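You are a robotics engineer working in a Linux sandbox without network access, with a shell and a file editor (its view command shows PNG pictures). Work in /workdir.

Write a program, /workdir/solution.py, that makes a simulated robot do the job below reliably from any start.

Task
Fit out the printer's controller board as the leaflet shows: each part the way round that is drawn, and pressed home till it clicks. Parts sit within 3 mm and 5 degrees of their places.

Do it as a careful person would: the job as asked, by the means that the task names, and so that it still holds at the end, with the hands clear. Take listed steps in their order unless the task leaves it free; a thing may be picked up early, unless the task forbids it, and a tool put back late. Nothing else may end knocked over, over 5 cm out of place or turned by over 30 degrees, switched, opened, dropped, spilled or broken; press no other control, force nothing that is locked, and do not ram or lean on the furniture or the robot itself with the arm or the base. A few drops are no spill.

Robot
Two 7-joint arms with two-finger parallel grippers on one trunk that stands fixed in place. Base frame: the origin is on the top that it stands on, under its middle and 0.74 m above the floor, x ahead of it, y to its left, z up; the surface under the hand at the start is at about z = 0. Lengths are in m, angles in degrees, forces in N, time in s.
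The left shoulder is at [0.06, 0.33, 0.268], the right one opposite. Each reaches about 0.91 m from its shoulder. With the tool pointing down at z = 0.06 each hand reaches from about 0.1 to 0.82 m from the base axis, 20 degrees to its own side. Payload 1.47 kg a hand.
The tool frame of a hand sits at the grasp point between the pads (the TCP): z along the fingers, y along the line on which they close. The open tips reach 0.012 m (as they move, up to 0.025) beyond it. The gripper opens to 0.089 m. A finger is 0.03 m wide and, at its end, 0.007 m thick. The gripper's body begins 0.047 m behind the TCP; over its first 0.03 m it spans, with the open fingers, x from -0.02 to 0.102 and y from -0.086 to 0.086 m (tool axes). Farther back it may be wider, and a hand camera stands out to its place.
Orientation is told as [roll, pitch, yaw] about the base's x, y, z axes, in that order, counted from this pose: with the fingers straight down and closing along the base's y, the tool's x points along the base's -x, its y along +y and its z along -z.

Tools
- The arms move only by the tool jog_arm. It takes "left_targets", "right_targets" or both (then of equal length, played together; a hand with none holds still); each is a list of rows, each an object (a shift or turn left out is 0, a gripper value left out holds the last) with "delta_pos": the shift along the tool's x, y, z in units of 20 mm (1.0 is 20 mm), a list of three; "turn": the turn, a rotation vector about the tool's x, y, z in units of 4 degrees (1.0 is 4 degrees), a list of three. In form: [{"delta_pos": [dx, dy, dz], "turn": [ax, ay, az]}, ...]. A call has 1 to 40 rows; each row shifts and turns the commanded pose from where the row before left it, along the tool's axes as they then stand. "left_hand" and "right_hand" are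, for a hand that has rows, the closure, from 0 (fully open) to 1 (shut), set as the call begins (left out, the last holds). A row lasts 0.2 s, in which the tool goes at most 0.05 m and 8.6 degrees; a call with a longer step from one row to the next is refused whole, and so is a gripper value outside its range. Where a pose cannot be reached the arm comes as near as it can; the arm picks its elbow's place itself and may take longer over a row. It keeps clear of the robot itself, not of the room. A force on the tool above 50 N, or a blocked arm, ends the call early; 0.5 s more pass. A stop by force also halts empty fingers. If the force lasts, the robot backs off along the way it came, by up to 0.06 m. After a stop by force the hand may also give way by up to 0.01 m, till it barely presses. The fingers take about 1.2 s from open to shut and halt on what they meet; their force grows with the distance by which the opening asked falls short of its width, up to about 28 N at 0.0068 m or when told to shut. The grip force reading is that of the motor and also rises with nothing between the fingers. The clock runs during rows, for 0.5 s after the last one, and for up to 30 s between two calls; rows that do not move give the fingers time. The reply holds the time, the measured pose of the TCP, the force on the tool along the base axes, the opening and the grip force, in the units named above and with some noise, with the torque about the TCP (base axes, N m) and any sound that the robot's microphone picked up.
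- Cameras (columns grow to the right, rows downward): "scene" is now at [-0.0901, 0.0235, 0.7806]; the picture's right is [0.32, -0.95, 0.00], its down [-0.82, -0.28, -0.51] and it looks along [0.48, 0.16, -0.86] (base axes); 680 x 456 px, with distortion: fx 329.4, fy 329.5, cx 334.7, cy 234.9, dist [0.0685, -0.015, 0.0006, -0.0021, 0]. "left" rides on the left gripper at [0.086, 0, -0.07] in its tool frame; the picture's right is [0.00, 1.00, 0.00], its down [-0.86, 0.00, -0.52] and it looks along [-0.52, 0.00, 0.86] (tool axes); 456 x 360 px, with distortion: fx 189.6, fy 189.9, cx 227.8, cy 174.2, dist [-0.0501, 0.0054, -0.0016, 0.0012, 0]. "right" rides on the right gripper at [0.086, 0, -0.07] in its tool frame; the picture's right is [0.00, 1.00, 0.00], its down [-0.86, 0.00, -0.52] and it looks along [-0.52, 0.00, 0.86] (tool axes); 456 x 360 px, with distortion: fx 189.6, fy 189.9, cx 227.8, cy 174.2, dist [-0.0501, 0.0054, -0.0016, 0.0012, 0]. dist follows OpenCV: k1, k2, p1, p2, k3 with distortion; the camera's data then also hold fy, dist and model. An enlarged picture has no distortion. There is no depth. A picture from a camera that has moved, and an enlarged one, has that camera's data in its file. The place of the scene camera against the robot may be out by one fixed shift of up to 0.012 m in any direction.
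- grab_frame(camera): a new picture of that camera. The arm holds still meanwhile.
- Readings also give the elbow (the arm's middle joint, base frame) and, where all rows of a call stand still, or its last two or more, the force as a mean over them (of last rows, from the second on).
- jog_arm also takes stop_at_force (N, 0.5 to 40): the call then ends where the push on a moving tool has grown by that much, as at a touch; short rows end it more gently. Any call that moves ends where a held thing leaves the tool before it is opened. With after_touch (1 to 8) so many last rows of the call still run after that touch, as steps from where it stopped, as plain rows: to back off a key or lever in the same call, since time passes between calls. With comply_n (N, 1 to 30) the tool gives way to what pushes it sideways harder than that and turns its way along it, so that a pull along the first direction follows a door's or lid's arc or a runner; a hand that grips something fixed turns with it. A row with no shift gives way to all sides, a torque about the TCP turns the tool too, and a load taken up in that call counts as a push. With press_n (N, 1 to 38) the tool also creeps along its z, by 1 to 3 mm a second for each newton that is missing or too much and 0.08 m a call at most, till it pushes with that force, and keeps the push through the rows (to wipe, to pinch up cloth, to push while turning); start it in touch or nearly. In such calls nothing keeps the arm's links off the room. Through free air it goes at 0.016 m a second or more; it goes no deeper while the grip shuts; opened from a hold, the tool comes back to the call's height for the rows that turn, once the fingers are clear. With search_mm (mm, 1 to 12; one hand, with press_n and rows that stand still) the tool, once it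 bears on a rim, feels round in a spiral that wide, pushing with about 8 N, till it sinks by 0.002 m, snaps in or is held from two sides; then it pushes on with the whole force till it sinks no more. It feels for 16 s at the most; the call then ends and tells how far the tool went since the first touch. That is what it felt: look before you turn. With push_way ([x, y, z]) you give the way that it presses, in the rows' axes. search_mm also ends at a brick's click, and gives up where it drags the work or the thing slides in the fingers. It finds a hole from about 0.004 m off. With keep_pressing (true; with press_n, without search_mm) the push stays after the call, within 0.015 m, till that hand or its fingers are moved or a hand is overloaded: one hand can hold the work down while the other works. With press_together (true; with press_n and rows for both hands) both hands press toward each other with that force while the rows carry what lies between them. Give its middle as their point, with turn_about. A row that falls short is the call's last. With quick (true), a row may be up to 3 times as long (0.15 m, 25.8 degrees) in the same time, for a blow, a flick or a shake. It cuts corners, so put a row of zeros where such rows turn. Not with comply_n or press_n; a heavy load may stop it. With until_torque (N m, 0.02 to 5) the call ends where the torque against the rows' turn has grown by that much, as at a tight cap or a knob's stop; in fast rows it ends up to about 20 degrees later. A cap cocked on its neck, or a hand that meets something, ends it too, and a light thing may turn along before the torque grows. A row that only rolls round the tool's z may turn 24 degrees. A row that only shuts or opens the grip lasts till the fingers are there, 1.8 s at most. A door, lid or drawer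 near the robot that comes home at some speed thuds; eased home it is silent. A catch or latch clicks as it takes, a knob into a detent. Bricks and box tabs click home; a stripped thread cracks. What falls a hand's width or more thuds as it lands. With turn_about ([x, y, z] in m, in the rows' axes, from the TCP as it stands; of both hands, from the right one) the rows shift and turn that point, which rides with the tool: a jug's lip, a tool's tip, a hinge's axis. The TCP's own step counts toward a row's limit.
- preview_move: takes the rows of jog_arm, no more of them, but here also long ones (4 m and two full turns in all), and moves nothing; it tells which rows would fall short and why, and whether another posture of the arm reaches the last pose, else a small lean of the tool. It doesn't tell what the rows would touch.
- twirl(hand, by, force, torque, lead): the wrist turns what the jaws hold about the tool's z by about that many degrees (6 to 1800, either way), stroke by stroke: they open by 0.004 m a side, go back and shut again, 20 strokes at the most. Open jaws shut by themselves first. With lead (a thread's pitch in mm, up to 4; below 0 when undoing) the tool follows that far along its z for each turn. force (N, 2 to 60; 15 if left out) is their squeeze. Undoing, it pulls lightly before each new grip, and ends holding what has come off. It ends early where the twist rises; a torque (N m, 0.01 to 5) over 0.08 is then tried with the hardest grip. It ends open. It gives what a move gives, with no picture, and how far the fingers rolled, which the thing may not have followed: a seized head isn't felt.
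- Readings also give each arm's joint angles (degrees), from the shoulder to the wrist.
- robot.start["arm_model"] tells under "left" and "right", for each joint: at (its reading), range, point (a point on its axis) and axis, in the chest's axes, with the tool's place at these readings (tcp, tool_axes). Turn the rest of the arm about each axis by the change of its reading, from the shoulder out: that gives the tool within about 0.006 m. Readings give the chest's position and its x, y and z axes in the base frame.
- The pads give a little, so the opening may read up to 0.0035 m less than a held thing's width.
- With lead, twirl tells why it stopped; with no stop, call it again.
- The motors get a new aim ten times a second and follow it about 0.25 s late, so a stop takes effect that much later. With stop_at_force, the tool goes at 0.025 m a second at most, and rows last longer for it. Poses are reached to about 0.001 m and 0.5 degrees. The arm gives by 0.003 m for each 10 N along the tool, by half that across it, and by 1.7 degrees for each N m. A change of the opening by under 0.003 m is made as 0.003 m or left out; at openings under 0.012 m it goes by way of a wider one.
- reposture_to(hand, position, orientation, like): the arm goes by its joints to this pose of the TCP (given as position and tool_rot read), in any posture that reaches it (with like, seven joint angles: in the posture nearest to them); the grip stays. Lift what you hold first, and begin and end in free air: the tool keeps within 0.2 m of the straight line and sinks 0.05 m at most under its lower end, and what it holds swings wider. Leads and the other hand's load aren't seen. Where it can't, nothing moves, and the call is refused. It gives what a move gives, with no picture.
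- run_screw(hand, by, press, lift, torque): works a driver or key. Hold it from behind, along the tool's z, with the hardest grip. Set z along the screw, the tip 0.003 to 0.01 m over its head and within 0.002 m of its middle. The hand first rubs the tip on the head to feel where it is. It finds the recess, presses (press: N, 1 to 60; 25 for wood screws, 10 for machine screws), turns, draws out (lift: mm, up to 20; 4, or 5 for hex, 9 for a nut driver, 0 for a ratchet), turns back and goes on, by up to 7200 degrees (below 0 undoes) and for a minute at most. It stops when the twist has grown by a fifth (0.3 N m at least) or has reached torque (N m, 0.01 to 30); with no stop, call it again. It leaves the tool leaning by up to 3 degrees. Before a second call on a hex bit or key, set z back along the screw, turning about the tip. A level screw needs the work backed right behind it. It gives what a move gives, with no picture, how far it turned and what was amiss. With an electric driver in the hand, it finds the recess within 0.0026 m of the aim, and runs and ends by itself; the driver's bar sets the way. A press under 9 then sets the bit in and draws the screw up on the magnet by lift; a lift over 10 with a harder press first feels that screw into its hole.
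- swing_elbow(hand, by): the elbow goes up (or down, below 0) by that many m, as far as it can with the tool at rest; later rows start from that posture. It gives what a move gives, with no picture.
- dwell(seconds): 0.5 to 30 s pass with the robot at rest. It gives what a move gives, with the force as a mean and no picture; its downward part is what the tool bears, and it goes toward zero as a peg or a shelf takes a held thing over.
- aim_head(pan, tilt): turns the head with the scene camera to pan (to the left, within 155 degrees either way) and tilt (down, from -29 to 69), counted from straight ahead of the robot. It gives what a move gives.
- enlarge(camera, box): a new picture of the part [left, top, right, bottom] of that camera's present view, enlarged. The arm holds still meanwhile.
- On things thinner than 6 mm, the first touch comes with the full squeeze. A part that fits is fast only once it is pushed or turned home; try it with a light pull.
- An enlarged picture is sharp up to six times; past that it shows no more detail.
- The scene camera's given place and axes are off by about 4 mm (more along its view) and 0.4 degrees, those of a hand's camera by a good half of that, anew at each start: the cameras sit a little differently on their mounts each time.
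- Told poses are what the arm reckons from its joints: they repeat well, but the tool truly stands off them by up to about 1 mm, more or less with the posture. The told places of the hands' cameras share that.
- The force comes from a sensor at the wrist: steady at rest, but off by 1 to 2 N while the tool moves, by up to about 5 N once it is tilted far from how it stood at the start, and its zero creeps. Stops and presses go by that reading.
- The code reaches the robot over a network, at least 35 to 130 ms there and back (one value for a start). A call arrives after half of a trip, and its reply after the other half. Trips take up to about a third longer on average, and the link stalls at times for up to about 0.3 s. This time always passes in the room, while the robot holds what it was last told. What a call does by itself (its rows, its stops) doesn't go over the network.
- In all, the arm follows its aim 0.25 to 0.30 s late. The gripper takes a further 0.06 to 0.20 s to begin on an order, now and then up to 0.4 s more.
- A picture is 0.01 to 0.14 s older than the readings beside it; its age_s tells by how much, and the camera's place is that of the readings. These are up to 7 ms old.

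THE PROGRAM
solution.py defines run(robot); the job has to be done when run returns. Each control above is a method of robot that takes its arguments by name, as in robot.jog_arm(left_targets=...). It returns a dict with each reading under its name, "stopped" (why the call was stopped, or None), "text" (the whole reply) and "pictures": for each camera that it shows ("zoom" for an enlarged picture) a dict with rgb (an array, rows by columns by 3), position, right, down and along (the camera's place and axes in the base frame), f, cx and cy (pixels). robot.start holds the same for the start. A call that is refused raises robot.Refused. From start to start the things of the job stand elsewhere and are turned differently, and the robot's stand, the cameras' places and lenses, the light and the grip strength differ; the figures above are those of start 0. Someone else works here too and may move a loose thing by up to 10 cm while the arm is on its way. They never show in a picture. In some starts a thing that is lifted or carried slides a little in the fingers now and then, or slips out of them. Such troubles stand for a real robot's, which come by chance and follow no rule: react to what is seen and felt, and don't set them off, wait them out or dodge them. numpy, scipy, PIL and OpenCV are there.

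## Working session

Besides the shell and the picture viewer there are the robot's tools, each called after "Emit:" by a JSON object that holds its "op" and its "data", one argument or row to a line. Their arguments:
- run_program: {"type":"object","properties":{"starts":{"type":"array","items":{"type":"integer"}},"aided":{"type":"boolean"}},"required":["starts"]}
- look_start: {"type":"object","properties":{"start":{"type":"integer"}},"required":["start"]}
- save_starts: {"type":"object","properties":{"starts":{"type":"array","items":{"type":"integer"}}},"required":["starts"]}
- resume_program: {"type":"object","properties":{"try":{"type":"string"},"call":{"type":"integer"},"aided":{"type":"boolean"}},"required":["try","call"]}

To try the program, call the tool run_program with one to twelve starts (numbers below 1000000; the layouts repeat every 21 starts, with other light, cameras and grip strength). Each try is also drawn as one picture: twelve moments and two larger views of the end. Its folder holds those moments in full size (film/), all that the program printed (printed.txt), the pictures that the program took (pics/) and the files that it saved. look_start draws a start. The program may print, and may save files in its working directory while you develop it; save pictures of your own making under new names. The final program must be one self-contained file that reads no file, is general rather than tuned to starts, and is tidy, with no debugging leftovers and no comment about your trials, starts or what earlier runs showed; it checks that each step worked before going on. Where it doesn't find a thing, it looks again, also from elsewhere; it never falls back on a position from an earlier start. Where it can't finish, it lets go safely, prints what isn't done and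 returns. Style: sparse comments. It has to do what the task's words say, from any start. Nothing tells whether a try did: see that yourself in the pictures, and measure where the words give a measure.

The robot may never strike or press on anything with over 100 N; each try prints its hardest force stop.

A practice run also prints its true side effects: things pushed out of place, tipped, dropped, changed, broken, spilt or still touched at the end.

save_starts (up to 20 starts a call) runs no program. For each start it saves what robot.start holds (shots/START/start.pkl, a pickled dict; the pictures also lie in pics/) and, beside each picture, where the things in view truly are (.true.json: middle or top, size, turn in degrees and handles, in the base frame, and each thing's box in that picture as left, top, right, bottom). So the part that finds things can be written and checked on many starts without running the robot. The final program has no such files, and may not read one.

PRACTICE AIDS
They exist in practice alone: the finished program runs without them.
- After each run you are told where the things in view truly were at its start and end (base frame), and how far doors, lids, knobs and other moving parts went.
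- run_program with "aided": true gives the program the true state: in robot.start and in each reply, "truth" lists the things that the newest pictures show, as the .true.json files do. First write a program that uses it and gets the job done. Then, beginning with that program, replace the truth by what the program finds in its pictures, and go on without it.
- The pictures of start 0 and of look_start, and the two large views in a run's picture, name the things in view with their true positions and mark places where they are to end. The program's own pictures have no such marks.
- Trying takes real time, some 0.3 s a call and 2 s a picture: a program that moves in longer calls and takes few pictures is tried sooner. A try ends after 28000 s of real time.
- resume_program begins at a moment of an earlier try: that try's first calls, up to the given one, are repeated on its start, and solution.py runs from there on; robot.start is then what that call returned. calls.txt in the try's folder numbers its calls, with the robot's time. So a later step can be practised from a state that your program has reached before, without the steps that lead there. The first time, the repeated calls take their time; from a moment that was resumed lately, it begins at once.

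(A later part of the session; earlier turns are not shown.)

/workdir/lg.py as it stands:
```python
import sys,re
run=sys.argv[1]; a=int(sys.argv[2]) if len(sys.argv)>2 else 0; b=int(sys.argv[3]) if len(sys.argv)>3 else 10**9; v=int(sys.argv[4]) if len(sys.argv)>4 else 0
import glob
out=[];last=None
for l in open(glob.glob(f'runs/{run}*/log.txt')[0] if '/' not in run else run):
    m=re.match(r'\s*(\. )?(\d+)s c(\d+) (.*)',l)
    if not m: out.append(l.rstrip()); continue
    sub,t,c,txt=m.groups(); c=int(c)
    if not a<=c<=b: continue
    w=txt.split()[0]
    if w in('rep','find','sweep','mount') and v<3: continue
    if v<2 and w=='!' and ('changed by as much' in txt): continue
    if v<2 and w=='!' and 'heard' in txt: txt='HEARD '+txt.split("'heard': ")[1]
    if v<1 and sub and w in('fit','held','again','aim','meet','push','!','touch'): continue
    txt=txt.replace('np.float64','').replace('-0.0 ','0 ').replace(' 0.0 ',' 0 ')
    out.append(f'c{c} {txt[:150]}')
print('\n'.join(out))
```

```bash
cd /workdir && python lg.py 025_start1 288 362 3 | grep -v "sweep\| fit \|held" | cut -c1-150 | head -50; echo; python lg.py 025_start7 440 495 3 | grep -v "sweep\| fit \|held"| cut -c1-150 | head -30; cat tmp/b2.py
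```

```text
c288 ! jog_arm stopped in row 16 (left hand): the force on the tool changed by as much as was asked; the commanded pose now l {}
c288 rim pillar left 0.11
c290 aim [-0.2 -0.7 -0.1 -0.3 0 0.0]
c291 ! jog_arm stopped in row 38 (left hand): the force on the tool changed by as much as was asked; the commanded pose now l {}
c291 lower True 2.10 [-0.7 0.7 0.8]
c292 push 9 [0.2 -0.1 7.8] -0.10 0
c293 push 12 [-0.9 -0.9 13.3] -0.10 0
c293 lowered pillar -46.20 of 46.30 [0.2 -0.2 0 0.0 -0.1 0.2] [-0.9 -0.9 13.3] 0
c295 in pillar -46.16 [0.1 -0.1 0.1 0.1 0.1 -0.2]
c298 FITTED pillar [('pillar', [0.467, 0.476, 0.06], 128.0, 0)] [467.8 475.7 59.3] 24.09
c298 == pillar 1 real 1687
c298 way pillar [216.8 27.5 18.1] left open 26.99 14.99 tilt 0.07
c299 rep l [77.1 -19.8 -14.2 149.3 -6.3 50.1 -40.2] off 2.15 [216.7 27.4 153.3]
c300 again pillar [0.94, 0.94] 1.00 [-0.4 -0.4 -0.1 -0.1 0 -7.1]
c304 shut left pillar 14.80 for 14.99 F [27.7] [-0.5 -0.2 0.2] [0.0 -0.8 0.1 0 -0.1 0.1]
c307 rep l [22.9 -10.5 -12.9 136.5 -2.2 53.4 -48.7] off 0.48 [452.9 261.8 178.9]
c308 rep l [-28.1 -2.4 -14.5 123.7 0.1 57.6 -48.6] off 4.38 [395.3 636.3 205.7]
c310 again board [1.2] 0.50 [1.8 -1.2 0.1 0.1 0 0.3]
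c314 ! jog_arm stopped in row 16 (left hand): the force on the tool changed by as much as was asked; the commanded pose now l {}
c314 rim pillar left -0.49
c316 aim [0.3 0 -0.1 -0.1 0 -0.0]
c317 ! jog_arm stopped in row 38 (left hand): the force on the tool changed by as much as was asked; the commanded pose now l {}
c317 lower True 2.30 [-0.2 -0.1 0.7]
c318 push 9 [-0.2 -0.3 8.3] -0.10 0
c319 push 12 [-0.7 -0.2 13.2] -0.10 0
c319 lowered pillar -45.99 of 46.30 [1.1 -0.1 0 -0.2 -0.2 -0.0] [-0.7 -0.2 13.2] 0
c321 in pillar -45.93 [-0.2 -0.5 0.4 0.8 -0.4 0.0]
c324 FITTED pillar [('pillar', [0.396, 0.638, 0.06], 18.0, 0)] [395.8 637.1 59.4] 114.50
c324 == fan bridge 0 real 1839
c324 way fan bridge [719.9 359.7 8.6] left open 58.00 46.00 tilt 0.06
c325 rep l [1.9 43.8 -6.9 70.0 5.2 66.5 0.5] off 1.22 [720.0 359.7 130.3]
c326 again fan bridge [1.03, 1.03] 0.97 [4.8 -2.0 -1.7 0 0.1 -0.4]
c332 shut left fan bridge 45.60 for 46.00 F [27.2] [-0.2 -0.3 3.2] [1.2 -0.2 -0.6 -0.3 0.3 -0.1]
c335 rep l [-38.1 -3.7 6.6 128.7 0.1 54.5 82.9] off 6.39 [432.0 558.0 184.2]
c338 again board [1.29] 0.58 [1.0 1.8 -0.8 0 0 -0.3]
c343 ! jog_arm stopped in row 16 (left hand): the force on the tool changed by as much as was asked; the commanded pose now l {}
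c343 rim fan bridge left -0.19
c345 aim [-0.7 0 0.9 0 0.1 -0.0]
c346 ! jog_arm stopped in row 18 (left hand): the force on the tool changed by as much as was asked; the commanded pose now l {}
c346 lower True 4.40 [0.0 -0.3 1.2]
c347 push 9 [0.0 0 9.0] -0.10 0
c348 push 12 [-0.2 -0.1 10.7] -0.10 0
c348 lowered fan bridge -8.90 of 10.30 [-0.6 0.1 0 0.3 0 0.1] [-0.2 -0.1 10.7] 0
c349 push 17 [-0.3 0.2 16.5] -0.20 0
c351 in fan bridge -8.86 [-0.8 0.2 1.4 0.3 0.1 -0.1]
c356 ! jog_arm stopped in row 19 (left hand): the force on the tool changed by as much as was asked; the commanded pose now l {}
c356 proud fan bridge 1.40 True [0.0 0.7 -1.4 0.1 0.1 0.1]
c357 push 15 [-0.1 -0.5 14.3] -0.30 0
c358 ! jog_arm None {'heard': 'snap'}
c358 push 23 [-0.6 1.4 20.2] -1.10 1

c440 in pillar -46.03 [0.6 -0.3 0.3 0.1 0.7 -0.3]
c443 FITTED pillar [('pillar', [0.327, 0.155, 0.06], -143.0, 0)] [327.9 155.7 60.8] 44.68
c443 == fan bridge 0 real 2481
c443 way fan bridge [743.9 263.2 8.7] left open 58.00 46.00 tilt 0.01
c444 rep l [3.3 51.4 4.3 56.8 -3.5 72.0 -16.3] off 0.41 [743.9 263.2 130.5]
c445 again fan bridge [0.99, 1.0] 0.96 [-3.2 -1.3 0.2 0 0 -0.1]
c449 shut left fan bridge 45.50 for 46.00 F [27.6] [-0.3 -0.2 1.9] [0.2 -0.1 -0.5 0.1 -0.1 -0.1]
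c452 TROUBLE the fan bridge slipped out of the fingers
c452 search fan bridge [547.8 207.8 0.0] 36
c453 rep l [7.2 -11.1 4.0 138.5 4.2 27.7 8.0] off 0.31 [537.7 233.2 227.3]
c460 way fan bridge [501.5 213.3 9.2] left open 58.00 46.00 tilt 15.00
c461 rep l [-17.6 19.9 28.7 109.5 -0.5 64.9 -142.5] off 1.64 [531.2 228.2 130.9]
c462 again fan bridge [1.15] 0.99 [-2.6 1.0 -0.1 0 0.0 0.0]
c462 again wide terminal [2.12, 2.05] 1.00 [0.2 0.1 -0.7 0 0.6 0.0]
c462 again narrow terminal [-0.97, 0.07] 0.25 [-9.3 0 27.9 0 75.8 -0.0]
c466 shut left fan bridge 45.50 for 46.00 F [27.3] [-0.2 -0.8 0.9] [0.6 -0.2 0.1 0 0.1 -0.1]
c468 lay fan bridge [265.0 -235.0 0.0] up [0.0 0 1.0] tool -0.87
c469 rep l [65.7 5.8 -11.7 116.0 32.5 53.4 -92.5] off 4.16 [300.9 -141.0 219.6]
c470 rep l [101.2 13.9 -33.4 129.3 58.7 20.3 -72.8] off 4.05 [265.3 -173.1 121.7]
c475 way fan bridge [264.8 -235.3 10.4] left open 58.00 46.00 tilt 4.22
c476 rep l [80.0 26.6 -13.3 94.4 22.4 53.6 -40.7] off 0.32 [245.2 -261.3 169.6]
c477 rep l [78.9 35.9 -10.9 82.6 5.5 66.1 -23.1] off 2.31 [265.0 -244.3 131.8]
c478 again fan bridge [0.89] 1.00 [-1.0 0.1 -1.0 0 0 -0.1]
c482 shut left fan bridge 45.50 for 46.00 F [27.8] [-0.1 -0.2 0.1] [0.1 -0.1 -0.2 0.2 0.2 0.1]
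c485 rep l [69.1 20.7 -0.6 99.3 3.7 60.4 -38.1] off 4.17 [256.1 -197.5 172.7]
c486 rep l [23.0 -20.8 -4.1 145.1 -1.5 55.5 -115.5] off 0.36 [390.1 217.5 184.7]
c489 again board [1.36] 0.60 [2.2 0.8 -1.3 0 0 -0.0]
c494 ! jog_arm stopped in row 15 (left hand): the force on the tool changed by as much as was asked; the commanded pose now l {}
c494 rim fan bridge left 0.45
from dv import *
import sys
ims=[]
for a in sys.argv[1:]:
    r,c=a.split(':')
    for f in sorted(glob.glob(f'runs/{r}/k{int(c):04d}_*.pkl'))[:1]:
        pic,d=unkeep(f)
        im=cv2.resize(pic.rgb[...,::-1],(520,410)); cv2.putText(im,f[5:-4],(3,14),0,0.5,(0,255,255),1,cv2.LINE_AA); ims.append(im)
sheet(ims,'tmp/a.jpg',3)
```

```bash
cd /workdir && wc -l src/* && cat src/a_head.py src/c_shapes.py src/d_things.py
```

```text
    88 src/a_head.py
    79 src/b_kin.py
   118 src/c_shapes.py
   161 src/d_things.py
   306 src/e_vision.py
   201 src/f_space.py
   320 src/g_rig.py
   122 src/h_find.py
   229 src/i_plan.py
   137 src/j_look.py
   304 src/k_skills.py
    96 src/l_main.py
  2161 total
"""Fits out the printer's controller board as its leaflet shows."""
import collections
import functools
import itertools

import cv2
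import numpy as np
from scipy.spatial.transform import Rotation

MM = 0.001
X, Y, Z = np.eye(3)


# ---------------------------------------------------------------- geometry

def rot(axis, deg):
    """Rotation (or a stack of them) about the x, y or z axis, given as 0, 1 or 2."""
    a = np.radians(deg)
    c, s = np.cos(a), np.sin(a)
    i, j = (axis + 1) % 3, (axis + 2) % 3
    R = np.zeros(np.shape(a) + (3, 3))
    R[..., axis, axis] = 1
    R[..., i, i], R[..., j, j], R[..., i, j], R[..., j, i] = c, c, -s, s
    return R


def pose(R=np.eye(3), p=(0, 0, 0)):
    T = np.zeros(np.broadcast_shapes(np.shape(R)[:-2], np.shape(p)[:-1]) + (4, 4))
    T[..., :3, :3], T[..., :3, 3], T[..., 3, 3] = R, p, 1
    return T


def inv(T):
    Rt = np.swapaxes(T[..., :3, :3], -1, -2)
    return pose(Rt, -(Rt @ T[..., :3, 3:])[..., 0])


def apply(T, pts):
    return np.asarray(pts) @ np.swapaxes(T[..., :3, :3], -1, -2) + (T[..., None, :3, 3] if T.ndim > 2 else T[:3, 3])


def shifted(T, d):
    return pose(T[..., :3, :3], T[..., :3, 3] + d)


def flat(x, y, yaw, z=0.0):
    return pose(rot(2, yaw), np.stack(np.broadcast_arrays(x, y, z), -1))


def norm(v):
    return np.sqrt(np.einsum('...i,...i', v, v))


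def unit(v):
    return v / (norm(v)[..., None] + 1e-12)


def angle(Ta, Tb):
    c = ((Ta[..., :3, :3] * Tb[..., :3, :3]).sum((-1, -2)) - 1) / 2
    return np.degrees(np.arccos(np.clip(c, -1, 1)))


def gap(Ta, Tb):
    return norm(Ta[..., :3, 3] - Tb[..., :3, 3])


def heading(T):
    return np.degrees(np.arctan2(T[1, 0], T[0, 0]))


def wrap(deg):
    return (deg + 180) % 360 - 180


def between(Ta, Tb, f):
    turn = Rotation.from_matrix(Ta[:3, :3].T @ Tb[:3, :3]).as_rotvec()
    f = np.asarray(f, float)[:, None]
    return pose(Ta[:3, :3] @ Rotation.from_rotvec(f * turn).as_matrix(), Ta[:3, 3] + f * (Tb[:3, 3] - Ta[:3, 3]))


def grid(*axes):
    return np.stack(np.meshgrid(*axes, indexing='ij'), -1).reshape(-1, len(axes))


def corners(lo, hi):
    return grid(*np.transpose([lo, hi]))




# ---------------------------------------------------------------- shapes (given in mm)

HUES = {'blue': (210, 28), 'green': (138, 28), 'orange': (23, 13), 'yellow': (50, 14), 'red': (2, 14),
        'purple': (265, 28), 'gold': (42, 16)}
COLOURS = list(HUES) + ['black', 'white', 'metal', 'lacquer']


def span(v):
    return v if isinstance(v, tuple) else (-v / 2, v / 2)


def box(colour, x, y, z, at=(0, 0), bevel=0.0):
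    """A box; each extent is a centred size or (low, high). One without thickness is a marking."""
    lo, hi = np.sort([span(x), span(y), span(z)]).T + np.array([*at, 0.0])
    return colour, lo * MM, hi * MM, np.broadcast_to(bevel, 3) * MM


def disc(colour, width, z, at=(0, 0)):
    return box(colour, width, width, z, at)[:3] + (None,)


def spaced(lo, hi, step):
    n = max(1, int(round((hi - lo) / step)))
    return lo + (np.arange(n) + 0.5) * (hi - lo) / n


def box_samples(lo, hi, bevel, step):
    """Edge points (place, direction, the two normals, bevel, smooth) and surface points (place, normal, area)."""
    E, edges, faces = np.eye(3), [], []
    thin = np.flatnonzero(hi == lo)
    for a, b, c in ((0, 1, 2), (1, 2, 0), (2, 0, 1)):
        for s, t in itertools.product((-1, 1), repeat=2):
            n, m = s * E[b], t * E[c]
            if len(thin):
                facing = E[thin[0]] * np.sign(lo[thin[0]])
                if facing @ (n + m) <= 0:
                    continue
            base, corner = (lo + hi) / 2 + (n + m) * ((hi - lo) / 2 - bevel[a]), max(bevel[b], bevel[c])
            if hi[a] - lo[a] > step / 2:
                for u in spaced(lo[a] + corner, hi[a] - corner, step):
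                    edges.append([*np.where(E[a], u, base), *E[a], *(facing if len(thin) else n),
                                  *(facing if len(thin) else m), bevel[a], 0])
        us, vs = (spaced(lo[i], hi[i], max(1.5 * step, (hi - lo)[i] / 14)) for i in (b, c))
        area = (hi - lo)[b] * (hi - lo)[c] / len(us) / len(vs)
        for s, w in ((-1, lo[a]), (1, hi[a])):
            if area and not (len(thin) and s * w < 0):
                faces += [[*(w * E[a] + u * E[b] + v * E[c]), *(s * E[a]), area] for u in us for v in vs]
    return edges, faces


def disc_samples(lo, hi, step):
    r, mid, edges, faces = (hi - lo)[0] / 2, (lo + hi) / 2 * (1, 1, 0), [], []
    n = max(10, int(2 * np.pi * r / step))
    tall = hi[2] > lo[2]
    heights = spaced(lo[2], hi[2], 1.5 * step)
    for R in rot(2, np.arange(n) * 360 / n):
        out, rim = R[:, 0], mid + r * R[:, 0]
        edges.append([*(rim + hi[2] * Z), *R[:, 1], *(out if tall else Z), *Z, 0, 0])
        if tall:
            edges.append([*(rim + lo[2] * Z), *R[:, 1], *out, *-Z, 0, 0])
            edges += [[*(mid + h * Z), *Z, *(rot(2, 180 / n) @ out), *(rot(2, -180 / n) @ out), r, 1] for h in heights]
            faces += [[*(rim + h * Z), *out, 2 * np.pi * r * (hi - lo)[2] / n / len(heights)] for h in heights]
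    spots = grid(*[spaced(-r, r, min(1.5 * step, r))] * 2, [0])
    spots = spots[norm(spots) < r]
    for s, h in ((1, hi[2]), (-1, lo[2]))[:1 + tall]:
        faces += [[*(mid + p + h * Z), *(s * Z), np.pi * r * r / len(spots)] for p in spots]
    return edges, faces


class Shape:
    """A thing as boxes and discs, with points along its edges and over its surface."""

    def __init__(self, step, *solids):
        self.step = step * MM
        edges, faces, bounds = [], [], []
        for i, (colour, lo, hi, bevel) in enumerate(solids):
            e, f = disc_samples(lo, hi, self.step) if bevel is None else box_samples(lo, hi, bevel, self.step)
            edges += [row + [i] for row in e]
            faces += [row + [COLOURS.index(colour), i] for row in f]
            trim = (hi - lo) * (0.07, 0.07, 0) if bevel is None else 0.3 * np.maximum(np.roll(bevel, 1), np.roll(bevel, 2))
            bounds.append((lo + trim, hi - trim + 1e-9))
        self.edges, self.faces, self.bounds = np.array(edges), np.array(faces), np.array(bounds)
        self.lo, self.hi = np.min([s[1] for s in solids], 0), np.max([s[2] for s in solids], 0)
        self.middle, self.radius = (self.lo + self.hi) / 2, norm(self.hi - self.lo) / 2
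        self.rough = Shape(self.radius / 14 / MM, *solids) if self.radius > 20 * self.step else self

    def hides(self, pts, eye, own=None):
        """Which points (own axes) lie behind one of the solids, seen from the eye."""
        near, far = np.float32(0), np.float32(1)
        for p, ray, (lo, hi) in zip(np.float32(pts.T)[..., None], np.float32(eye - pts + 1e-12).T[..., None], np.float32(self.bounds.T)):
            a, b = (lo - p) / ray, (hi - p) / ray
            near, far = np.maximum(near, np.minimum(a, b)), np.minimum(far, np.maximum(a, b))
        hit = near <= far
        if own is not None:
            hit[np.arange(len(pts)), own.astype(int)] = False
        return hit.any(1)

    def outline(self, eye):
        """The edge points that the eye sees, and their directions."""
        e = self.edges
        view = unit(eye - e[:, :3])
        a, b = (e[:, 6:9] * view).sum(1), (e[:, 9:12] * view).sum(1)
        keep = np.where(e[:, 13] > 0, a * b < 0, np.maximum(a, b) > 0.05)
        e, view, rim = e[keep], view[keep], (a * b < 0)[keep]
        out, side = unit(e[:, 6:9] + e[:, 9:12]), unit(np.cross(e[:, 3:6], view))
        pts = e[:, :3] + e[:, 12:13] * np.where(rim[:, None], side * np.sign((side * out).sum(1))[:, None], out)
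        keep = ~self.hides(pts + 3e-5 * out, eye, e[:, 14])
        return pts[keep], e[keep, 3:6]

    def surface(self, eye):
        """The surface points that the eye sees, their apparent areas and colours."""
        f = self.faces
        facing = (f[:, 3:6] * unit(eye - f[:, :3])).sum(1)
        f, facing = f[facing > 0.05], facing[facing > 0.05]
        keep = ~self.hides(f[:, :3] + 1e-5 * f[:, 3:6], eye, f[:, 8])
        return f[keep, :3], (f[:, 6] * facing)[keep], f[keep, 7].astype(int)


# ---------------------------------------------------------------- the things of the job

def headers(gauge):
    pins = [box('gold', 0.9, 0.9, (0, 6.3), (x, (i - 3.5) * 2.54)) for x in (-gauge, gauge) for i in range(8)]
    return pins + [box('black', 2.5, 20.3, (6.3, 8.6), (x, 0)) for x in (-gauge, gauge)]


def driver(*heat_sink):
    return Shape(1.3, *headers(6.35), box('purple', 15.2, 20.4, (8.6, 10.2)), disc('metal', 4.3, (10.2, 11.9), (0, -7)),
                 *[box('blue', x, (-3.1, 9.9), z) for x, z in heat_sink])


def terminal(colour, poles):
    width = 5.08 * poles
    levers = [box('metal', 3, 2.6, (21.4, 22.2), (x, y)) for x in spaced(-width / 2, width / 2, 5.08) for y in (-4.4, 4.4)]
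    return [box(colour, width - 1.3, 8, (0, 7.5), bevel=(0.6, 0.6, 0)), box(colour, width + 0.9, 14, (7.5, 21.4), bevel=0.6), *levers]


def socket(colour, at, size, top, mouth, slots=(0,)):
    return [box(colour, *size, (PCB, top), at)] + [box('black', *mouth, (top + 0.02,) * 2, (at[0] + x, at[1])) for x in slots]


def board():
    solids = [box('metal', 210, 122.5, (0, 30.9)), box('metal', 221, 133, (30.9, 33.4), bevel=(0, 0, 6)),
              box('lacquer', 212.4, 126.2, (PCB - 1.6, PCB)), box('black', 15.6, 15.6, (PCB, 43.7), (-4, -5))]
    for x in range(-56, 57, 28):
        solids += socket('black', (x, 35), (19.4, 24.3), 50.5, (2.7, 20.5), (-6.35, 6.35))
        solids.append(disc('metal', 6.3, (PCB, 48), (x, 55)))
    solids += socket('black', (62, -5), (21.9, 24.3), 50.5, (2.7, 20.5), (-7.6, 7.6))
    solids += socket('metal', (-66, -5), (29.7, 7.9), 54.3, (25.6, 3.5))
    solids += socket('orange', (-76, -43), (35.2, 13.8), 51.1, (29.8, 8.9))
    for x in (-36, -5):
        solids += socket('green', (x, -43), (19.65, 13.8), 51.1, (15.1, 8.9))
    for x in (24, 50):
        solids += socket('black', (x, -43), (8.1, 20.9), 50.5, (2.7, 16.4))
    solids += socket('black', (82, -43), (16.8, 17.7), 50.5, (2.7, 13.9), (-5, 5))
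    return solids + [disc('black', 5.7, (PCB, 86.5), (x, 35)) for x in (-88, 88)]


def bridge():
    solids = [box('orange', 198, 46, (0, 7.5), bevel=(0, 0, 7))]
    for side in (-1, 1):
        solids += [box('black', 39.7, 39.7, (7.5, 17.7), (42 * side, 0), (0, 0, 2.6)),
                   disc('yellow', 14, (17.75, 17.75), (42 * side, 0)), disc('black', 6.6, (7.52, 7.52), (88 * side, 0))]
    return solids


def leaflet():
    drawings = [(-137, 215, 75, 38), (2, 213, 75, 36), (138, 213, 75, 36), (-140, 124, 75, 36), (-14, 126, 105, 46),
                (140, 120, 70, 32), (-135, 34, 62, 28), (0, 42, 85, 36), (135, 30, 115, 42)]
    cells = [box('white', 135, 87.5, (2.05, 2.05), (x, y)) for x, y in ((-135.5, 49.5), (135.5, 49.5), (0, 137), (-135.5, 224.5), (135.5, 224.5))]
    return [box('white', 426, (0, 300), (0, 2)), box('orange', 112, 22, (2.1, 2.1), (135, 63)), *cells,
            *[box('green', w, h, (2.1, 2.1), (x, y)) for x, y, w, h in drawings]]


def holder():
    return [box('white', 144, 44, (0, 9.6)), *[box('black', 1.3, 15, (9.62, 9.62), (x, 0)) for x in (-55, -5.5)]]


def resting(shape, up, lean=0.0, lift=0.0):
    """The pose in which that axis of the shape points up and its middle is over the origin."""
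    R = {'z': np.eye(3), '-z': rot(0, 180), 'x': rot(1, -90 + lean), '-x': rot(1, 90 - lean),
         'y': rot(0, 90 - lean), '-y': rot(0, -90 + lean)}[up]
    low = min((corners(lo, hi) @ R[2]).min() for lo, hi in shape.bounds)
    return pose(R, -R @ shape.middle * (1, 1, 0) + (lift * MM - low) * Z)


class Kind:
    """A kind of thing. turns: in how many turns about its z it looks alike; ups: the axes that may point up as it lies,
    with a semicolon before the unusual ones. For the parts, in mm: seats: their places on the board, home and rim: the
    height of their foot when home and when it first touches, beside: a shift from the seat at which the foot lands on
    the rim, tops: how far up the part the finger tips may stay to fit it, waist: how far up a second hand may hold it,
    knobs: points for the finger tips from which it can be lifted, too. detail is the shape for close pictures.
    """

    def __init__(self, name, shape, colour, turns, ups, lean=0.0, seats=(), home=0.0, rim=0.0, beside=(0, 0), tops=(),
                 waist=0.0, knobs=()):
        self.name, self.shape, self.detail, self.colour, self.turns = name, shape, shape, colour, turns
        self.usual, self.rests = ([resting(shape, up, lean * ('x' in up)) for up in some.split()]
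                                  for some in (ups.split(';')[0], ups.replace(';', '')))
        self.seats = [pose(p=np.array([x, y, home]) * MM) for x, y in seats]
        self.count, self.large = max(1, len(seats)), shape.radius > 0.05
        self.travel, self.beside = (rim - home) * MM, np.array([*beside, 0]) * MM
        self.tops, self.waist, self.knobs = np.array(tops) * MM, waist * MM, np.reshape(knobs, (-1, 3)) * MM
        self.alike = flat(0, 0, np.arange(turns) * 360 / turns)

    def rest_like(self, T):
        """The resting pose whose tilt is nearest to that of T."""
        return min((rest @ alike for rest in self.rests for alike in self.alike), key=lambda rest: norm(rest[2, :3] - T[2, :3]))


PCB = 41.4
DRIVER = Kind('driver', driver((13.9, (10.2, 23))), 'blue', 1, 'x -x; z y -y -z', -3, [(x, 35) for x in range(-56, 57, 28)],
              44.3, 50.5, (2.8, 0), [13.8], 10.8)
DRIVER.detail = driver((13.9, (10.2, 11.8)), *[((x - 0.55, x + 0.55), (11.8, 23)) for x in np.linspace(-6.4, 6.4, 6)])
RADIO = Kind('radio', Shape(1.3, *headers(7.6), box('red', 17.9, (-16.1, 11.9), (8.6, 10.2)), box('metal', 14.6, (-4.6, 10.3), (10.2, 15.2))),
             'red', 1, 'z; x -x -z -y', 0, [(62, -5)], 44.3, 50.5, (2.8, 0), [8, 11], 9)
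CARD = Kind('card', Shape(1.5, box('black', 24, 2.1, (0, 32)), box('white', 19, (-1.07, -1.07), (10, 22)),
                          box('orange', 19, (-1.07, -1.07), (22, 29))),
            'black', 1, 'y -y', 0, [(-66, -5)], 42, 54.3, (0, -2.9), [19], 15)
NARROW = Kind('narrow terminal', Shape(1.3, *terminal('green', 3)), 'green', 2, 'y; z x -z', 0, [(-36, -43), (-5, -43)],
              43.1, 51.1, (0, -4.5), [14.5], 12)
WIDE = Kind('wide terminal', Shape(1.5, *terminal('orange', 6)), 'orange', 2, 'y; z x -z', 0, [(-76, -43)],
            43.1, 51.1, (0, -4.5), [14.5], 12)
FUSE = Kind('fuse', Shape(1.1, box('blue', 4, 18.5, (6.4, 16.3)), box('blue', 5.3, 19.1, (16.3, 18.6)),
                          *[box('metal', 0.8, 5.2, (0, 6.4), (0, y)) for y in (-4.6, 4.6)]),
            'blue', 2, 'x; y -z', 4, [(24, -43), (50, -43)], 44.1, 50.5, (-2.7, 0), [14.3, 15.1], 12.1)
RELAY = Kind('relay', Shape(1.5, box('yellow', 15.3, 23, (6.8, 31), bevel=1), *[box('metal', 0.8, 12, (0, 6.8), (x, 0)) for x in (-5, 5)]),
             'yellow', 2, 'x; z y -z', 0, [(82, -43)], 43.7, 50.5, (2.5, 0), [19], 15.5)
PILLAR = Kind('pillar', Shape(1.2, disc('metal', 15, (0, 36)), disc('white', 15, (36.02, 36.02)), disc('black', 6.5, (36.05, 36.05))),
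              'white', 12, 'z; x', 0, [(-88, 35), (88, 35)], 41.7, 88, (0, 5.4), [23], 19)
BRIDGE = Kind('fan bridge', Shape(3.0, *bridge()), 'orange', 2, 'z', 0, [(0, 35)], 77.7, 88, (0, 7), [2.2],
              knobs=[(-42, 0, 9.3), (42, 0, 9.3)])
BOARD = Kind('board', Shape(2.5, *board()), 'green', 1, 'z')
HOLDER = Kind('holder', Shape(3.0, *holder(), box('black', 24, 2.1, (9.6, 36), (46.5, 0))), 'white', 1, 'z')
BARE_HOLDER = Shape(3.0, *holder())
LEAFLET = Kind('leaflet', Shape(16.0, *leaflet()), 'white', 1, 'z')
LEAFLET.usual = LEAFLET.rests = [pose(rot(0, 60), (0, -0.075, 0.002))]
STEPS = [DRIVER, RADIO, CARD, NARROW, WIDE, RELAY, FUSE, PILLAR, BRIDGE]
CARD_SLOT = pose(p=(0.0465, 0, 0.004))


class Thing:
    """One thing at the pose T. It moves with its base, if it has one. A vague one has only been seen from afar."""

    def __init__(self, kind, T, base=None, vague=False):
        self.kind, self.shape = kind, BARE_HOLDER if kind is HOLDER else kind.shape
        self.base, self.vague, self.misses = base, vague, 0
        self.T = T

    @property
    def T(self):
        return self.base.T @ self.own if self.base else self.own

    @T.setter
    def T(self, T):
        self.own = inv(self.base.T) @ T if self.base else T

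    def rebase(self, base):
        self.base, self.T = base, self.T

    @property
    def middle(self):
        return apply(self.T, self.shape.middle)


def tip_reach(width):
    """How far the finger tips stand beyond the TCP at this opening."""
    return np.sqrt(0.0549 ** 2 - ((width - 0.0176) / 2) ** 2) - 0.0296


@functools.lru_cache(64)
def fingers(width):
    tip, half, solids = tip_reach(width) / MM, width / MM / 2, []
    for s in (-1, 1):
        solids += [box('black', 29.1, (s * half, s * (half + 1.83)), (tip - 37.6, tip - 0.6), bevel=(0, 2.8, 0)),
                   box('black', 32.1, (s * (half + 1.83), s * (half + 6.83)), (tip - 38.6, tip), bevel=(0, 3.3, 0)),
                   box('black', 17.4, (s * (half + 6.83), s * (half + 13.5)), (tip - 38.6, tip - 9.4), bevel=(0, 4, 0))]
    return Shape(1.2, *solids)
```

```bash
cd /workdir && cat src/e_vision.py
```

```text
# ---------------------------------------------------------------- vision

def ramp(v, lo, hi):
    return np.clip((v - lo) / (hi - lo), 0, 1)


def tints_of(rgb):
    """How much each pixel speaks for each colour, from -1 to 1."""
    rgb = rgb.astype(np.float32)
    top, low = (functools.reduce(pick, cv2.split(rgb)) for pick in (np.maximum, np.minimum))
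    plain = rgb[(top - low < 0.2 * top) & (top > 60)]
    grey = np.median(plain, 0) if len(plain) > 0.15 * top.size else np.full(3, 130, np.float32)
    rgb = rgb * (grey.mean() / grey)
    hue, sat, top = cv2.split(cv2.cvtColor(rgb, cv2.COLOR_RGB2HSV))
    vivid, light = ramp(sat * top / (top + 25), 0.08, 0.28), top / grey.mean()
    glare = ramp(light, 1.05, 1.15) * ramp(top, 190, 240) * (1 - vivid)
    out = [2 * vivid * ramp(180 - np.abs(np.abs(hue - h) - 180), 1.5 * w, 0.7 * w) - 1 + 0.9 * glare for h, w in HUES.values()]
    out.append(2 * ramp(light, 0.75, 0.45) * ramp(sat * top, 45, 22) - 1)
    bright = min(1.25, 250 / grey.mean())
    out.append((1 - vivid) * (ramp(light, 1.02, max(bright, 1.1)) + 0.9) - 0.9 - 0.8 * ramp(light, 0.6, 0.35))
    out.append(0.6 * ramp(np.abs(np.log(light + 1e-3)), 0.12, 0.4) * (1 - vivid) - 0.8 * vivid)
    out.append(1.3 * ramp(sat, 0.04, 0.14) * ramp(np.abs(hue - 125), 60, 40) - 0.3 + 0.3 * glare)
    return np.array(out, np.float32)


class Picture:
    """A pinhole picture, with the things that may block the view in it."""

    def __init__(self, rgb, f, centre, T, blockers, balls):
        self.rgb, self.f, self.centre, self.T = rgb, f, np.array(centre, float), T
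        self.blockers, self.balls = blockers, balls
        self.eye, self.size, self.cues = T[:3, 3], np.array(rgb.shape[1::-1]), None

    def of(self, *things):
        """The picture as a view of these things, which then do not count as blocking it."""
        others = {key: blocker for key, blocker in self.blockers.items() if key not in things}
        return Picture(self.rgb, self.f, self.centre, self.T, others, self.balls)

    def project(self, pts):
        c = (pts - self.eye) @ self.T[:3, :3]
        return c[..., :2] / np.maximum(c[..., 2:], 1e-3) * self.f + self.centre

    def ground(self, uv, z=0.0):
        ray = np.concatenate([(uv - self.centre) / self.f, np.ones_like(uv[..., :1])], -1) @ self.T[:3, :3].T
        return self.eye + ray * (z - self.eye[2]) / np.minimum(ray[..., 2:], -1e-3)

    def pixel(self, point):
        """The size of a pixel at that point."""
        return max((point - self.eye) @ self.T[:3, 2], 0.02) / self.f

    def framed(self, pts, border=1):
        uv = self.project(pts)
        return ((uv > border) & (uv < self.size - 1 - border)).all(-1)

    def shows(self, pts, border=1):
        keep = self.framed(pts, border)
        if len(self.balls):
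            to, way = self.balls[:, :3] - self.eye, unit(pts - self.eye)
            along = np.clip(way @ to.T, 0, norm(pts - self.eye)[:, None])
            keep &= ((to ** 2).sum(1) - 2 * along * (way @ to.T) + along ** 2 > self.balls[:, 3] ** 2).all(1)
        for shape, T in self.blockers.values():
            local = apply(inv(T), np.vstack([pts[keep], self.eye]))
            keep[keep] = ~shape.hides(local[:-1], local[-1])
        return keep

    def window(self, point, reach, pixel):
        """The surroundings of a point, at no finer a scale than the given pixel size."""
        half = 1.25 * reach / self.pixel(point) + 4
        lo = np.clip(self.project(point) - half, 0, self.size - 8).astype(int)
        hi = np.clip(self.project(point) + half, lo + 8, self.size).astype(int)
        k = min(1.0, self.pixel(point) / pixel)
        k = max(k, 6 / (hi - lo).min())
        rgb = cv2.resize(self.rgb[lo[1]:hi[1], lo[0]:hi[0]], None, fx=k, fy=k, interpolation=cv2.INTER_AREA)
        ray = unit(point - self.eye)

        def off_line(p):
            return norm(p - self.eye - ray * np.clip((p - self.eye) @ ray, 0, norm(point - self.eye))[..., None])

        near = {key: (shape, T) for key, (shape, T) in self.blockers.items()
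                if off_line(apply(T, shape.middle)) < shape.radius + reach}
        balls = self.balls[off_line(self.balls[:, :3]) < self.balls[:, 3] + reach]
        return Picture(rgb, self.f * k, (self.centre - lo + 0.5) * k - 0.5, self.T, near, balls)

    def evidence(self):
        """The colour maps, then maps of the edges that run in each of eight directions."""
        if self.cues is None:
            soft = cv2.GaussianBlur(self.rgb.astype(np.float32), (0, 0), 0.6)
            gx, gy = cv2.Sobel(soft, -1, 1, 0) / 8, cv2.Sobel(soft, -1, 0, 1) / 8
            level = 0.035 * cv2.blur(soft.max(2), (5, 5)) + 2.5
            edges = []
            for a in np.arange(8) * np.pi / 8:
                across, along = norm(gx * np.cos(a) + gy * np.sin(a)), norm(gy * np.cos(a) - gx * np.sin(a))
                g = np.maximum(across - along, 0) / level
                edges.append(g * g / (1 + g * g))
            edges = [e - 0.7 * cv2.blur(e, (9, 9)) - 0.08 for e in edges]
            self.cues = np.pad(np.concatenate([tints_of(self.rgb), np.array(edges, np.float32)]), ((0, 0), (1, 1), (1, 1)))
        return self.cues

    def blank(self, level):
        """Wipes the evidence wherever the view of the plane at that height is blocked."""
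        cells = np.maximum(self.size // 3, 1)
        uv = (grid(np.arange(cells[1]), np.arange(cells[0]))[:, ::-1] + 0.5) * self.size / cells - 0.5
        clear = np.float32(self.shows(self.ground(uv, level), -1)).reshape(cells[::-1])
        self.evidence()[:, 1:-1, 1:-1] *= cv2.resize(clear, self.rgb.shape[1::-1])

    def outline(self, shape, T):
        """The visible edge points of a shape, where they fall in the picture, and the normals there."""
        pts, way = shape.outline(apply(inv(T), self.eye))
        pts, way = apply(T, pts), way @ T[:3, :3].T
        uv = self.project(pts)
        run = (self.project(pts + way * 1e-4) - uv) / 1e-4 * self.pixel(apply(T, shape.middle))
        return pts, uv, unit(run)[:, ::-1] * (1, -1), np.minimum(norm(run), 1)


def samples(pic, shape, T):
    """Points of the shape that face the camera, the map of evidence that each is read from, and their weights."""
    pts, _, normal, length = pic.outline(shape, T)
    spots, area, colour = shape.surface(apply(inv(T), pic.eye))
    way = np.round(np.arctan2(normal[:, 1], normal[:, 0]) / np.pi * 8).astype(int) % 8 + len(COLOURS)
    weight = np.r_[length * shape.step / shape.radius / 6, area / shape.radius ** 2 / 1.5]
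    return np.vstack([pts, apply(T, spots)]), np.r_[way, colour], weight


def read(pic, pts, layer, shifts=np.zeros((1, 3))):
    R = pic.T[:3, :3].astype(np.float32)
    c = (np.float32(pts - pic.eye) @ R).T[:, None] + (np.float32(shifts) @ R).T[:, :, None]
    u, v = (np.clip(c[i] / np.maximum(c[2], 1e-3) * pic.f + (pic.centre[i] + 1.5), 0, pic.size[i] + 1).astype(np.int32)
            for i in (0, 1))
    cues = pic.evidence()
    return cues.take((np.int32(layer) * cues.shape[1] + v) * cues.shape[2] + u)


def rate(pic, shape, T):
    """How well the picture bears out the shape at T, and how much of it is in view."""
    pts, layer, weight = samples(pic, shape, T)
    clear = pic.shows(pts)
    return read(pic, pts[clear], layer[clear])[0] @ weight[clear], weight[clear].sum() / (weight.sum() + 1e-9)


def slide(pic, shape, T, shifts):
    """The best rating of the shape among the shifts, and the pose; a few points sift out the hopeless ones first."""
    pts, layer, weight = samples(pic, shape, T)
    for count, keep in ((40, len(shifts) // 5), (160, 30)):
        if len(shifts) > 150:
            few = np.searchsorted(np.cumsum(weight), spaced(0, weight.sum(), weight.sum() / count))
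            shifts = shifts[np.argpartition(-read(pic, pts[few], layer[few], shifts).sum(1), keep)[:keep]]
    marks = read(pic, pts, layer, shifts) @ weight
    return marks.max(), shifted(T, shifts[marks.argmax()])


def fit(views, T, spread, slack, prior=None):
    """Pulls a shape's edges onto those in the pictures, from up to slack away; views are (picture, shape).

    spread is a 6 x n basis of the likely errors of the prior pose: shifts and turns about the shape's middle.
    Returns the pose and the share of the visible edges that were found in the last view.
    """
    prior = T if prior is None else prior
    pivot, found = views[0][1].middle, 0.0
    for shrink in (1, 1, 0.7, 0.5, 0.35, 0.25, 0.25):
        mid = apply(T, pivot)
        rows, misses, weights = [], [], []
        for pic, shape in views:
            pts, uv, normal, length = pic.outline(shape, T)
            keep, found = pic.shows(pts) & (length > 0.3), 0.0
            if keep.sum() < 8:
                continue
            pts, uv, normal = pts[keep], uv[keep], normal[keep]
            depth = (pts - pic.eye) @ pic.T[:3, 2]
            width = max(slack * shrink / pic.pixel(mid), 1.0)
            miss, trust = nearest_edges(pic, uv, normal, width)
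            pull = np.c_[normal, -((uv - pic.centre) * normal).sum(1) / pic.f] @ pic.T[:3, :3].T
            rows.append(np.c_[pull, np.cross(pts - mid, pull)] @ spread)
            misses.append(miss * depth / pic.f)
            noise = np.hypot(0.25 * MM, 0.8 * pic.pixel(mid)) * max(1, len(pts) / 40) ** 0.5
            weights.append(trust / (1 + (miss / width * 1.5) ** 2) ** 2 / noise ** 2)
            found = np.mean((trust > 0.3) & (np.abs(miss) < max(1.0, 0.3 * MM / pic.pixel(mid))))
        if not rows:
            break
        J, miss, w = np.vstack(rows), np.concatenate(misses), np.concatenate(weights)
        off = np.r_[mid - apply(prior, pivot), Rotation.from_matrix(T[:3, :3] @ prior[:3, :3].T).as_rotvec()]
        step = spread @ np.linalg.solve((J.T * w) @ J + np.eye(J.shape[1]), (J.T * w) @ miss - np.linalg.pinv(spread) @ off)
        R = Rotation.from_rotvec(step[3:]).as_matrix()
        T = pose(R, mid + step[:3] - R @ mid) @ T
    return T, found


def nearest_edges(pic, uv, normal, width):
    """For each point, how far along its normal the likeliest edge lies (pixels), and how clear that is."""
    t = np.arange(-np.ceil(2 * width) - 2, np.ceil(2 * width) + 2.1, 0.5)
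    strip = 0
    for aside in (-1, 0, 1):
        at = np.float32((uv + aside * normal[:, ::-1] * (1, -1))[:, None] + t[:, None] * normal[:, None])
        strip = strip + cv2.remap(pic.rgb, at, None, cv2.INTER_LINEAR, borderMode=cv2.BORDER_REPLICATE) / np.float32(3)
    g = norm(strip[:, 3:] - strip[:, :-3]) / (0.06 * (strip[:, 3:] + strip[:, :-3]).max(2) + 6)
    t = (t[3:] + t[:-3])[1:-1] / 2
    before, peak, after = g[:, :-2], g[:, 1:-1], g[:, 2:]
    clear = peak ** 2 / (1 + peak ** 2) * (peak >= before) * (peak > after)
    pick = np.arange(len(uv)), np.argmax(clear * peak ** 0.3 * np.exp(-0.5 * (t / width) ** 2), 1)
    fine = 0.25 * (after - before)[pick] / np.maximum((2 * peak - before - after)[pick], 1e-6)
    return t[pick[1]] + np.clip(fine, -0.25, 0.25), clear[pick]


def doubt(shift, turn, R=np.eye(3)):
    """A basis for fit: likely shifts (mm) along and turns (degrees) about the axes R."""
    S = np.kron(np.eye(2), R) * np.r_[np.multiply(shift, MM), np.radians(turn)]
    return S[:, norm(S.T) > 0]


def shortlist(pic, shape, guesses, shifts, keep):
    """The best few distinct poses among the guesses and their shifts."""
    mid = apply(guesses[0], shape.middle)
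    view = pic.window(mid, shape.radius + norm(shifts).max(), 0.75 * shape.step)
    view.blank(mid[2])
    best = []
    for _, T in sorted((slide(view, shape, T, shifts) for T in guesses), key=lambda t: -t[0]):
        if len(best) < keep and all(angle(T, S) > 15 or gap(T, S) > shape.radius / 2 for S in best):
            best.append(T)
    return best


def refine(pic, shape, T, spread):
    """The pose fitted to the picture: (rating, pose, share seen)."""
    view = pic.window(apply(T, shape.middle), shape.radius + 3 * shape.step, 0.3 * shape.step)
    T = fit([(view, shape)], T, spread, shape.step)[0]
    mark, seen = rate(view, shape, T)
    return mark, T, seen


def spun(T, shape, yaws):
    """The pose turned about the upright through the shape's middle."""
    mid = apply(T, shape.middle)
    return pose(rot(2, np.array(yaws, float)), mid) @ shifted(T, -mid)


def stitch(pics):
    """One picture from tiles that were taken from one place."""
    f = min(p.f for p in pics)
    lo = np.min([-p.centre * f / p.f for p in pics], 0)
    hi = np.max([(p.size - 1 - p.centre) * f / p.f for p in pics], 0)
    rgb = np.zeros((*(hi - lo).astype(int)[::-1], 3), np.uint8)
    rgb[:] = np.median(pics[len(pics) // 2].rgb, (0, 1))
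    for p in pics:
        k = f / p.f
        cv2.warpAffine(p.rgb, np.c_[k * np.eye(2), -k * p.centre - lo], rgb.shape[1::-1], rgb, borderMode=cv2.BORDER_TRANSPARENT)
    return Picture(rgb, f, -lo, pics[0].T, pics[0].blockers, pics[0].balls)


def disc_of_shifts(radius, step):
    n = max(0, np.ceil(radius / step))
    shifts = grid(*[np.arange(-n, n + 1) * step] * 2, [0])
    return shifts[norm(shifts) < max(radius, 0) + 0.7 * step]


def turned(kind, at, rests, step):
    """All the ways in which a thing may lie at a place, told apart to about that step."""
    turn = 360 / kind.turns if all(rest[2, 2] > 0.9 for rest in rests) else 360
    yaws = np.linspace(0, turn, int(turn / np.degrees(1.8 * step / kind.shape.radius)) + 1, endpoint=False)
    return np.concatenate([flat(at[0], at[1], yaws, at[2]) @ rest for rest in rests])


def locate(pic, kind, at, radius, rests, keep=4):
    """Searches the table around a place for a thing of this kind: (rating, pose, share seen)."""
    shape = kind.shape
    step = max(0.9 * shape.rough.step, 1.2 * pic.pixel(at))
    starts = shortlist(pic, shape.rough, turned(kind, at, rests, step), disc_of_shifts(radius, step), keep)
    if shape.rough is not shape:
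        near = disc_of_shifts(1.2 * step, 0.9 * shape.step)
        starts = [shortlist(pic, shape, spun(T, shape, (-5, -2.5, 0, 2.5, 5)), near, 1)[0] for T in starts]
    spread = doubt((5, 5, 0.5 + pic.pixel(at) / MM), (0.5, 0.5, 10))
    return max((refine(pic, shape, T, spread) for T in starts), key=lambda t: t[0])


def sweep(pic, kind, at, radius):
    """Searches a wide stretch of the table for one of the large things: (rating, pose, share seen)."""
    rough = kind.shape.rough
    shifts = grid(*[spaced(-0.17, 0.17, rough.step)] * 2, [0])
    tiles = [p for p in disc_of_shifts(radius - 0.15, 0.33) + at if pic.framed(p, -0.2 / pic.pixel(p))]
    found = [T for p in tiles for T in shortlist(pic, rough, turned(kind, p, kind.usual, rough.step), shifts, 2)]
    found.sort(key=lambda T: -refine(pic, rough, T, doubt((5, 5, 2), (0, 0, 10)))[0])
    return max((locate(pic, kind, apply(T, rough.middle) * (1, 1, 0), 0.06, kind.usual, 2) for T in found[:3]),
               key=lambda t: t[0], default=(0, None, 0))


def hints(pic, kind, at, radius):
    """Places on the table, near the given one, where the picture has the colour of this part; the best first."""
    size = np.prod(np.sort(kind.shape.hi - kind.shape.lo)[1:]) ** 0.5
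    cell = size / 12
    side = np.arange(-radius - size, radius + size, cell)
    cells = (grid(side, side, [0.036 if kind.colour == 'white' else 0.008]) + at).reshape(len(side), len(side), 3)
    small = pic.window(at, 2 * (radius + size), cell)
    plan = cv2.remap(small.rgb, np.float32(small.project(cells)), None, cv2.INTER_LINEAR, borderMode=cv2.BORDER_REPLICATE)
    tints = ramp(tints_of(plan), -0.1, 1) if kind.colour != 'white' else tints_of(plan) / 2 + 0.5
    if kind.colour == 'white':
        light = np.log(plan.max(2) + np.float32(10))
        speck = cv2.morphologyEx(light, cv2.MORPH_CLOSE, cv2.getStructuringElement(cv2.MORPH_ELLIPSE, (7, 7))) - light
        strength = cv2.GaussianBlur(speck, (0, 0), 1) - 2 * cv2.blur(speck, (25, 25))
    else:
        tint = tints[COLOURS.index(kind.colour)]
        strength = cv2.GaussianBlur(tint, (0, 0), 3) - cv2.GaussianBlur(tint, (0, 0), 12)
    strength *= ramp(cv2.blur(1 - tints[:len(HUES) + 1].max(0), (37, 37)), 0.25, 0.6)
    top = (strength == cv2.dilate(strength, np.ones((9, 9)))) & (strength > 0.03)
    places = cells[top][np.argsort(-strength[top])]
    places = places[pic.shows(places) & (norm((places - at)[:, :2]) < radius + cell)]
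    return places * (1, 1, 0) + at[2] * Z
```

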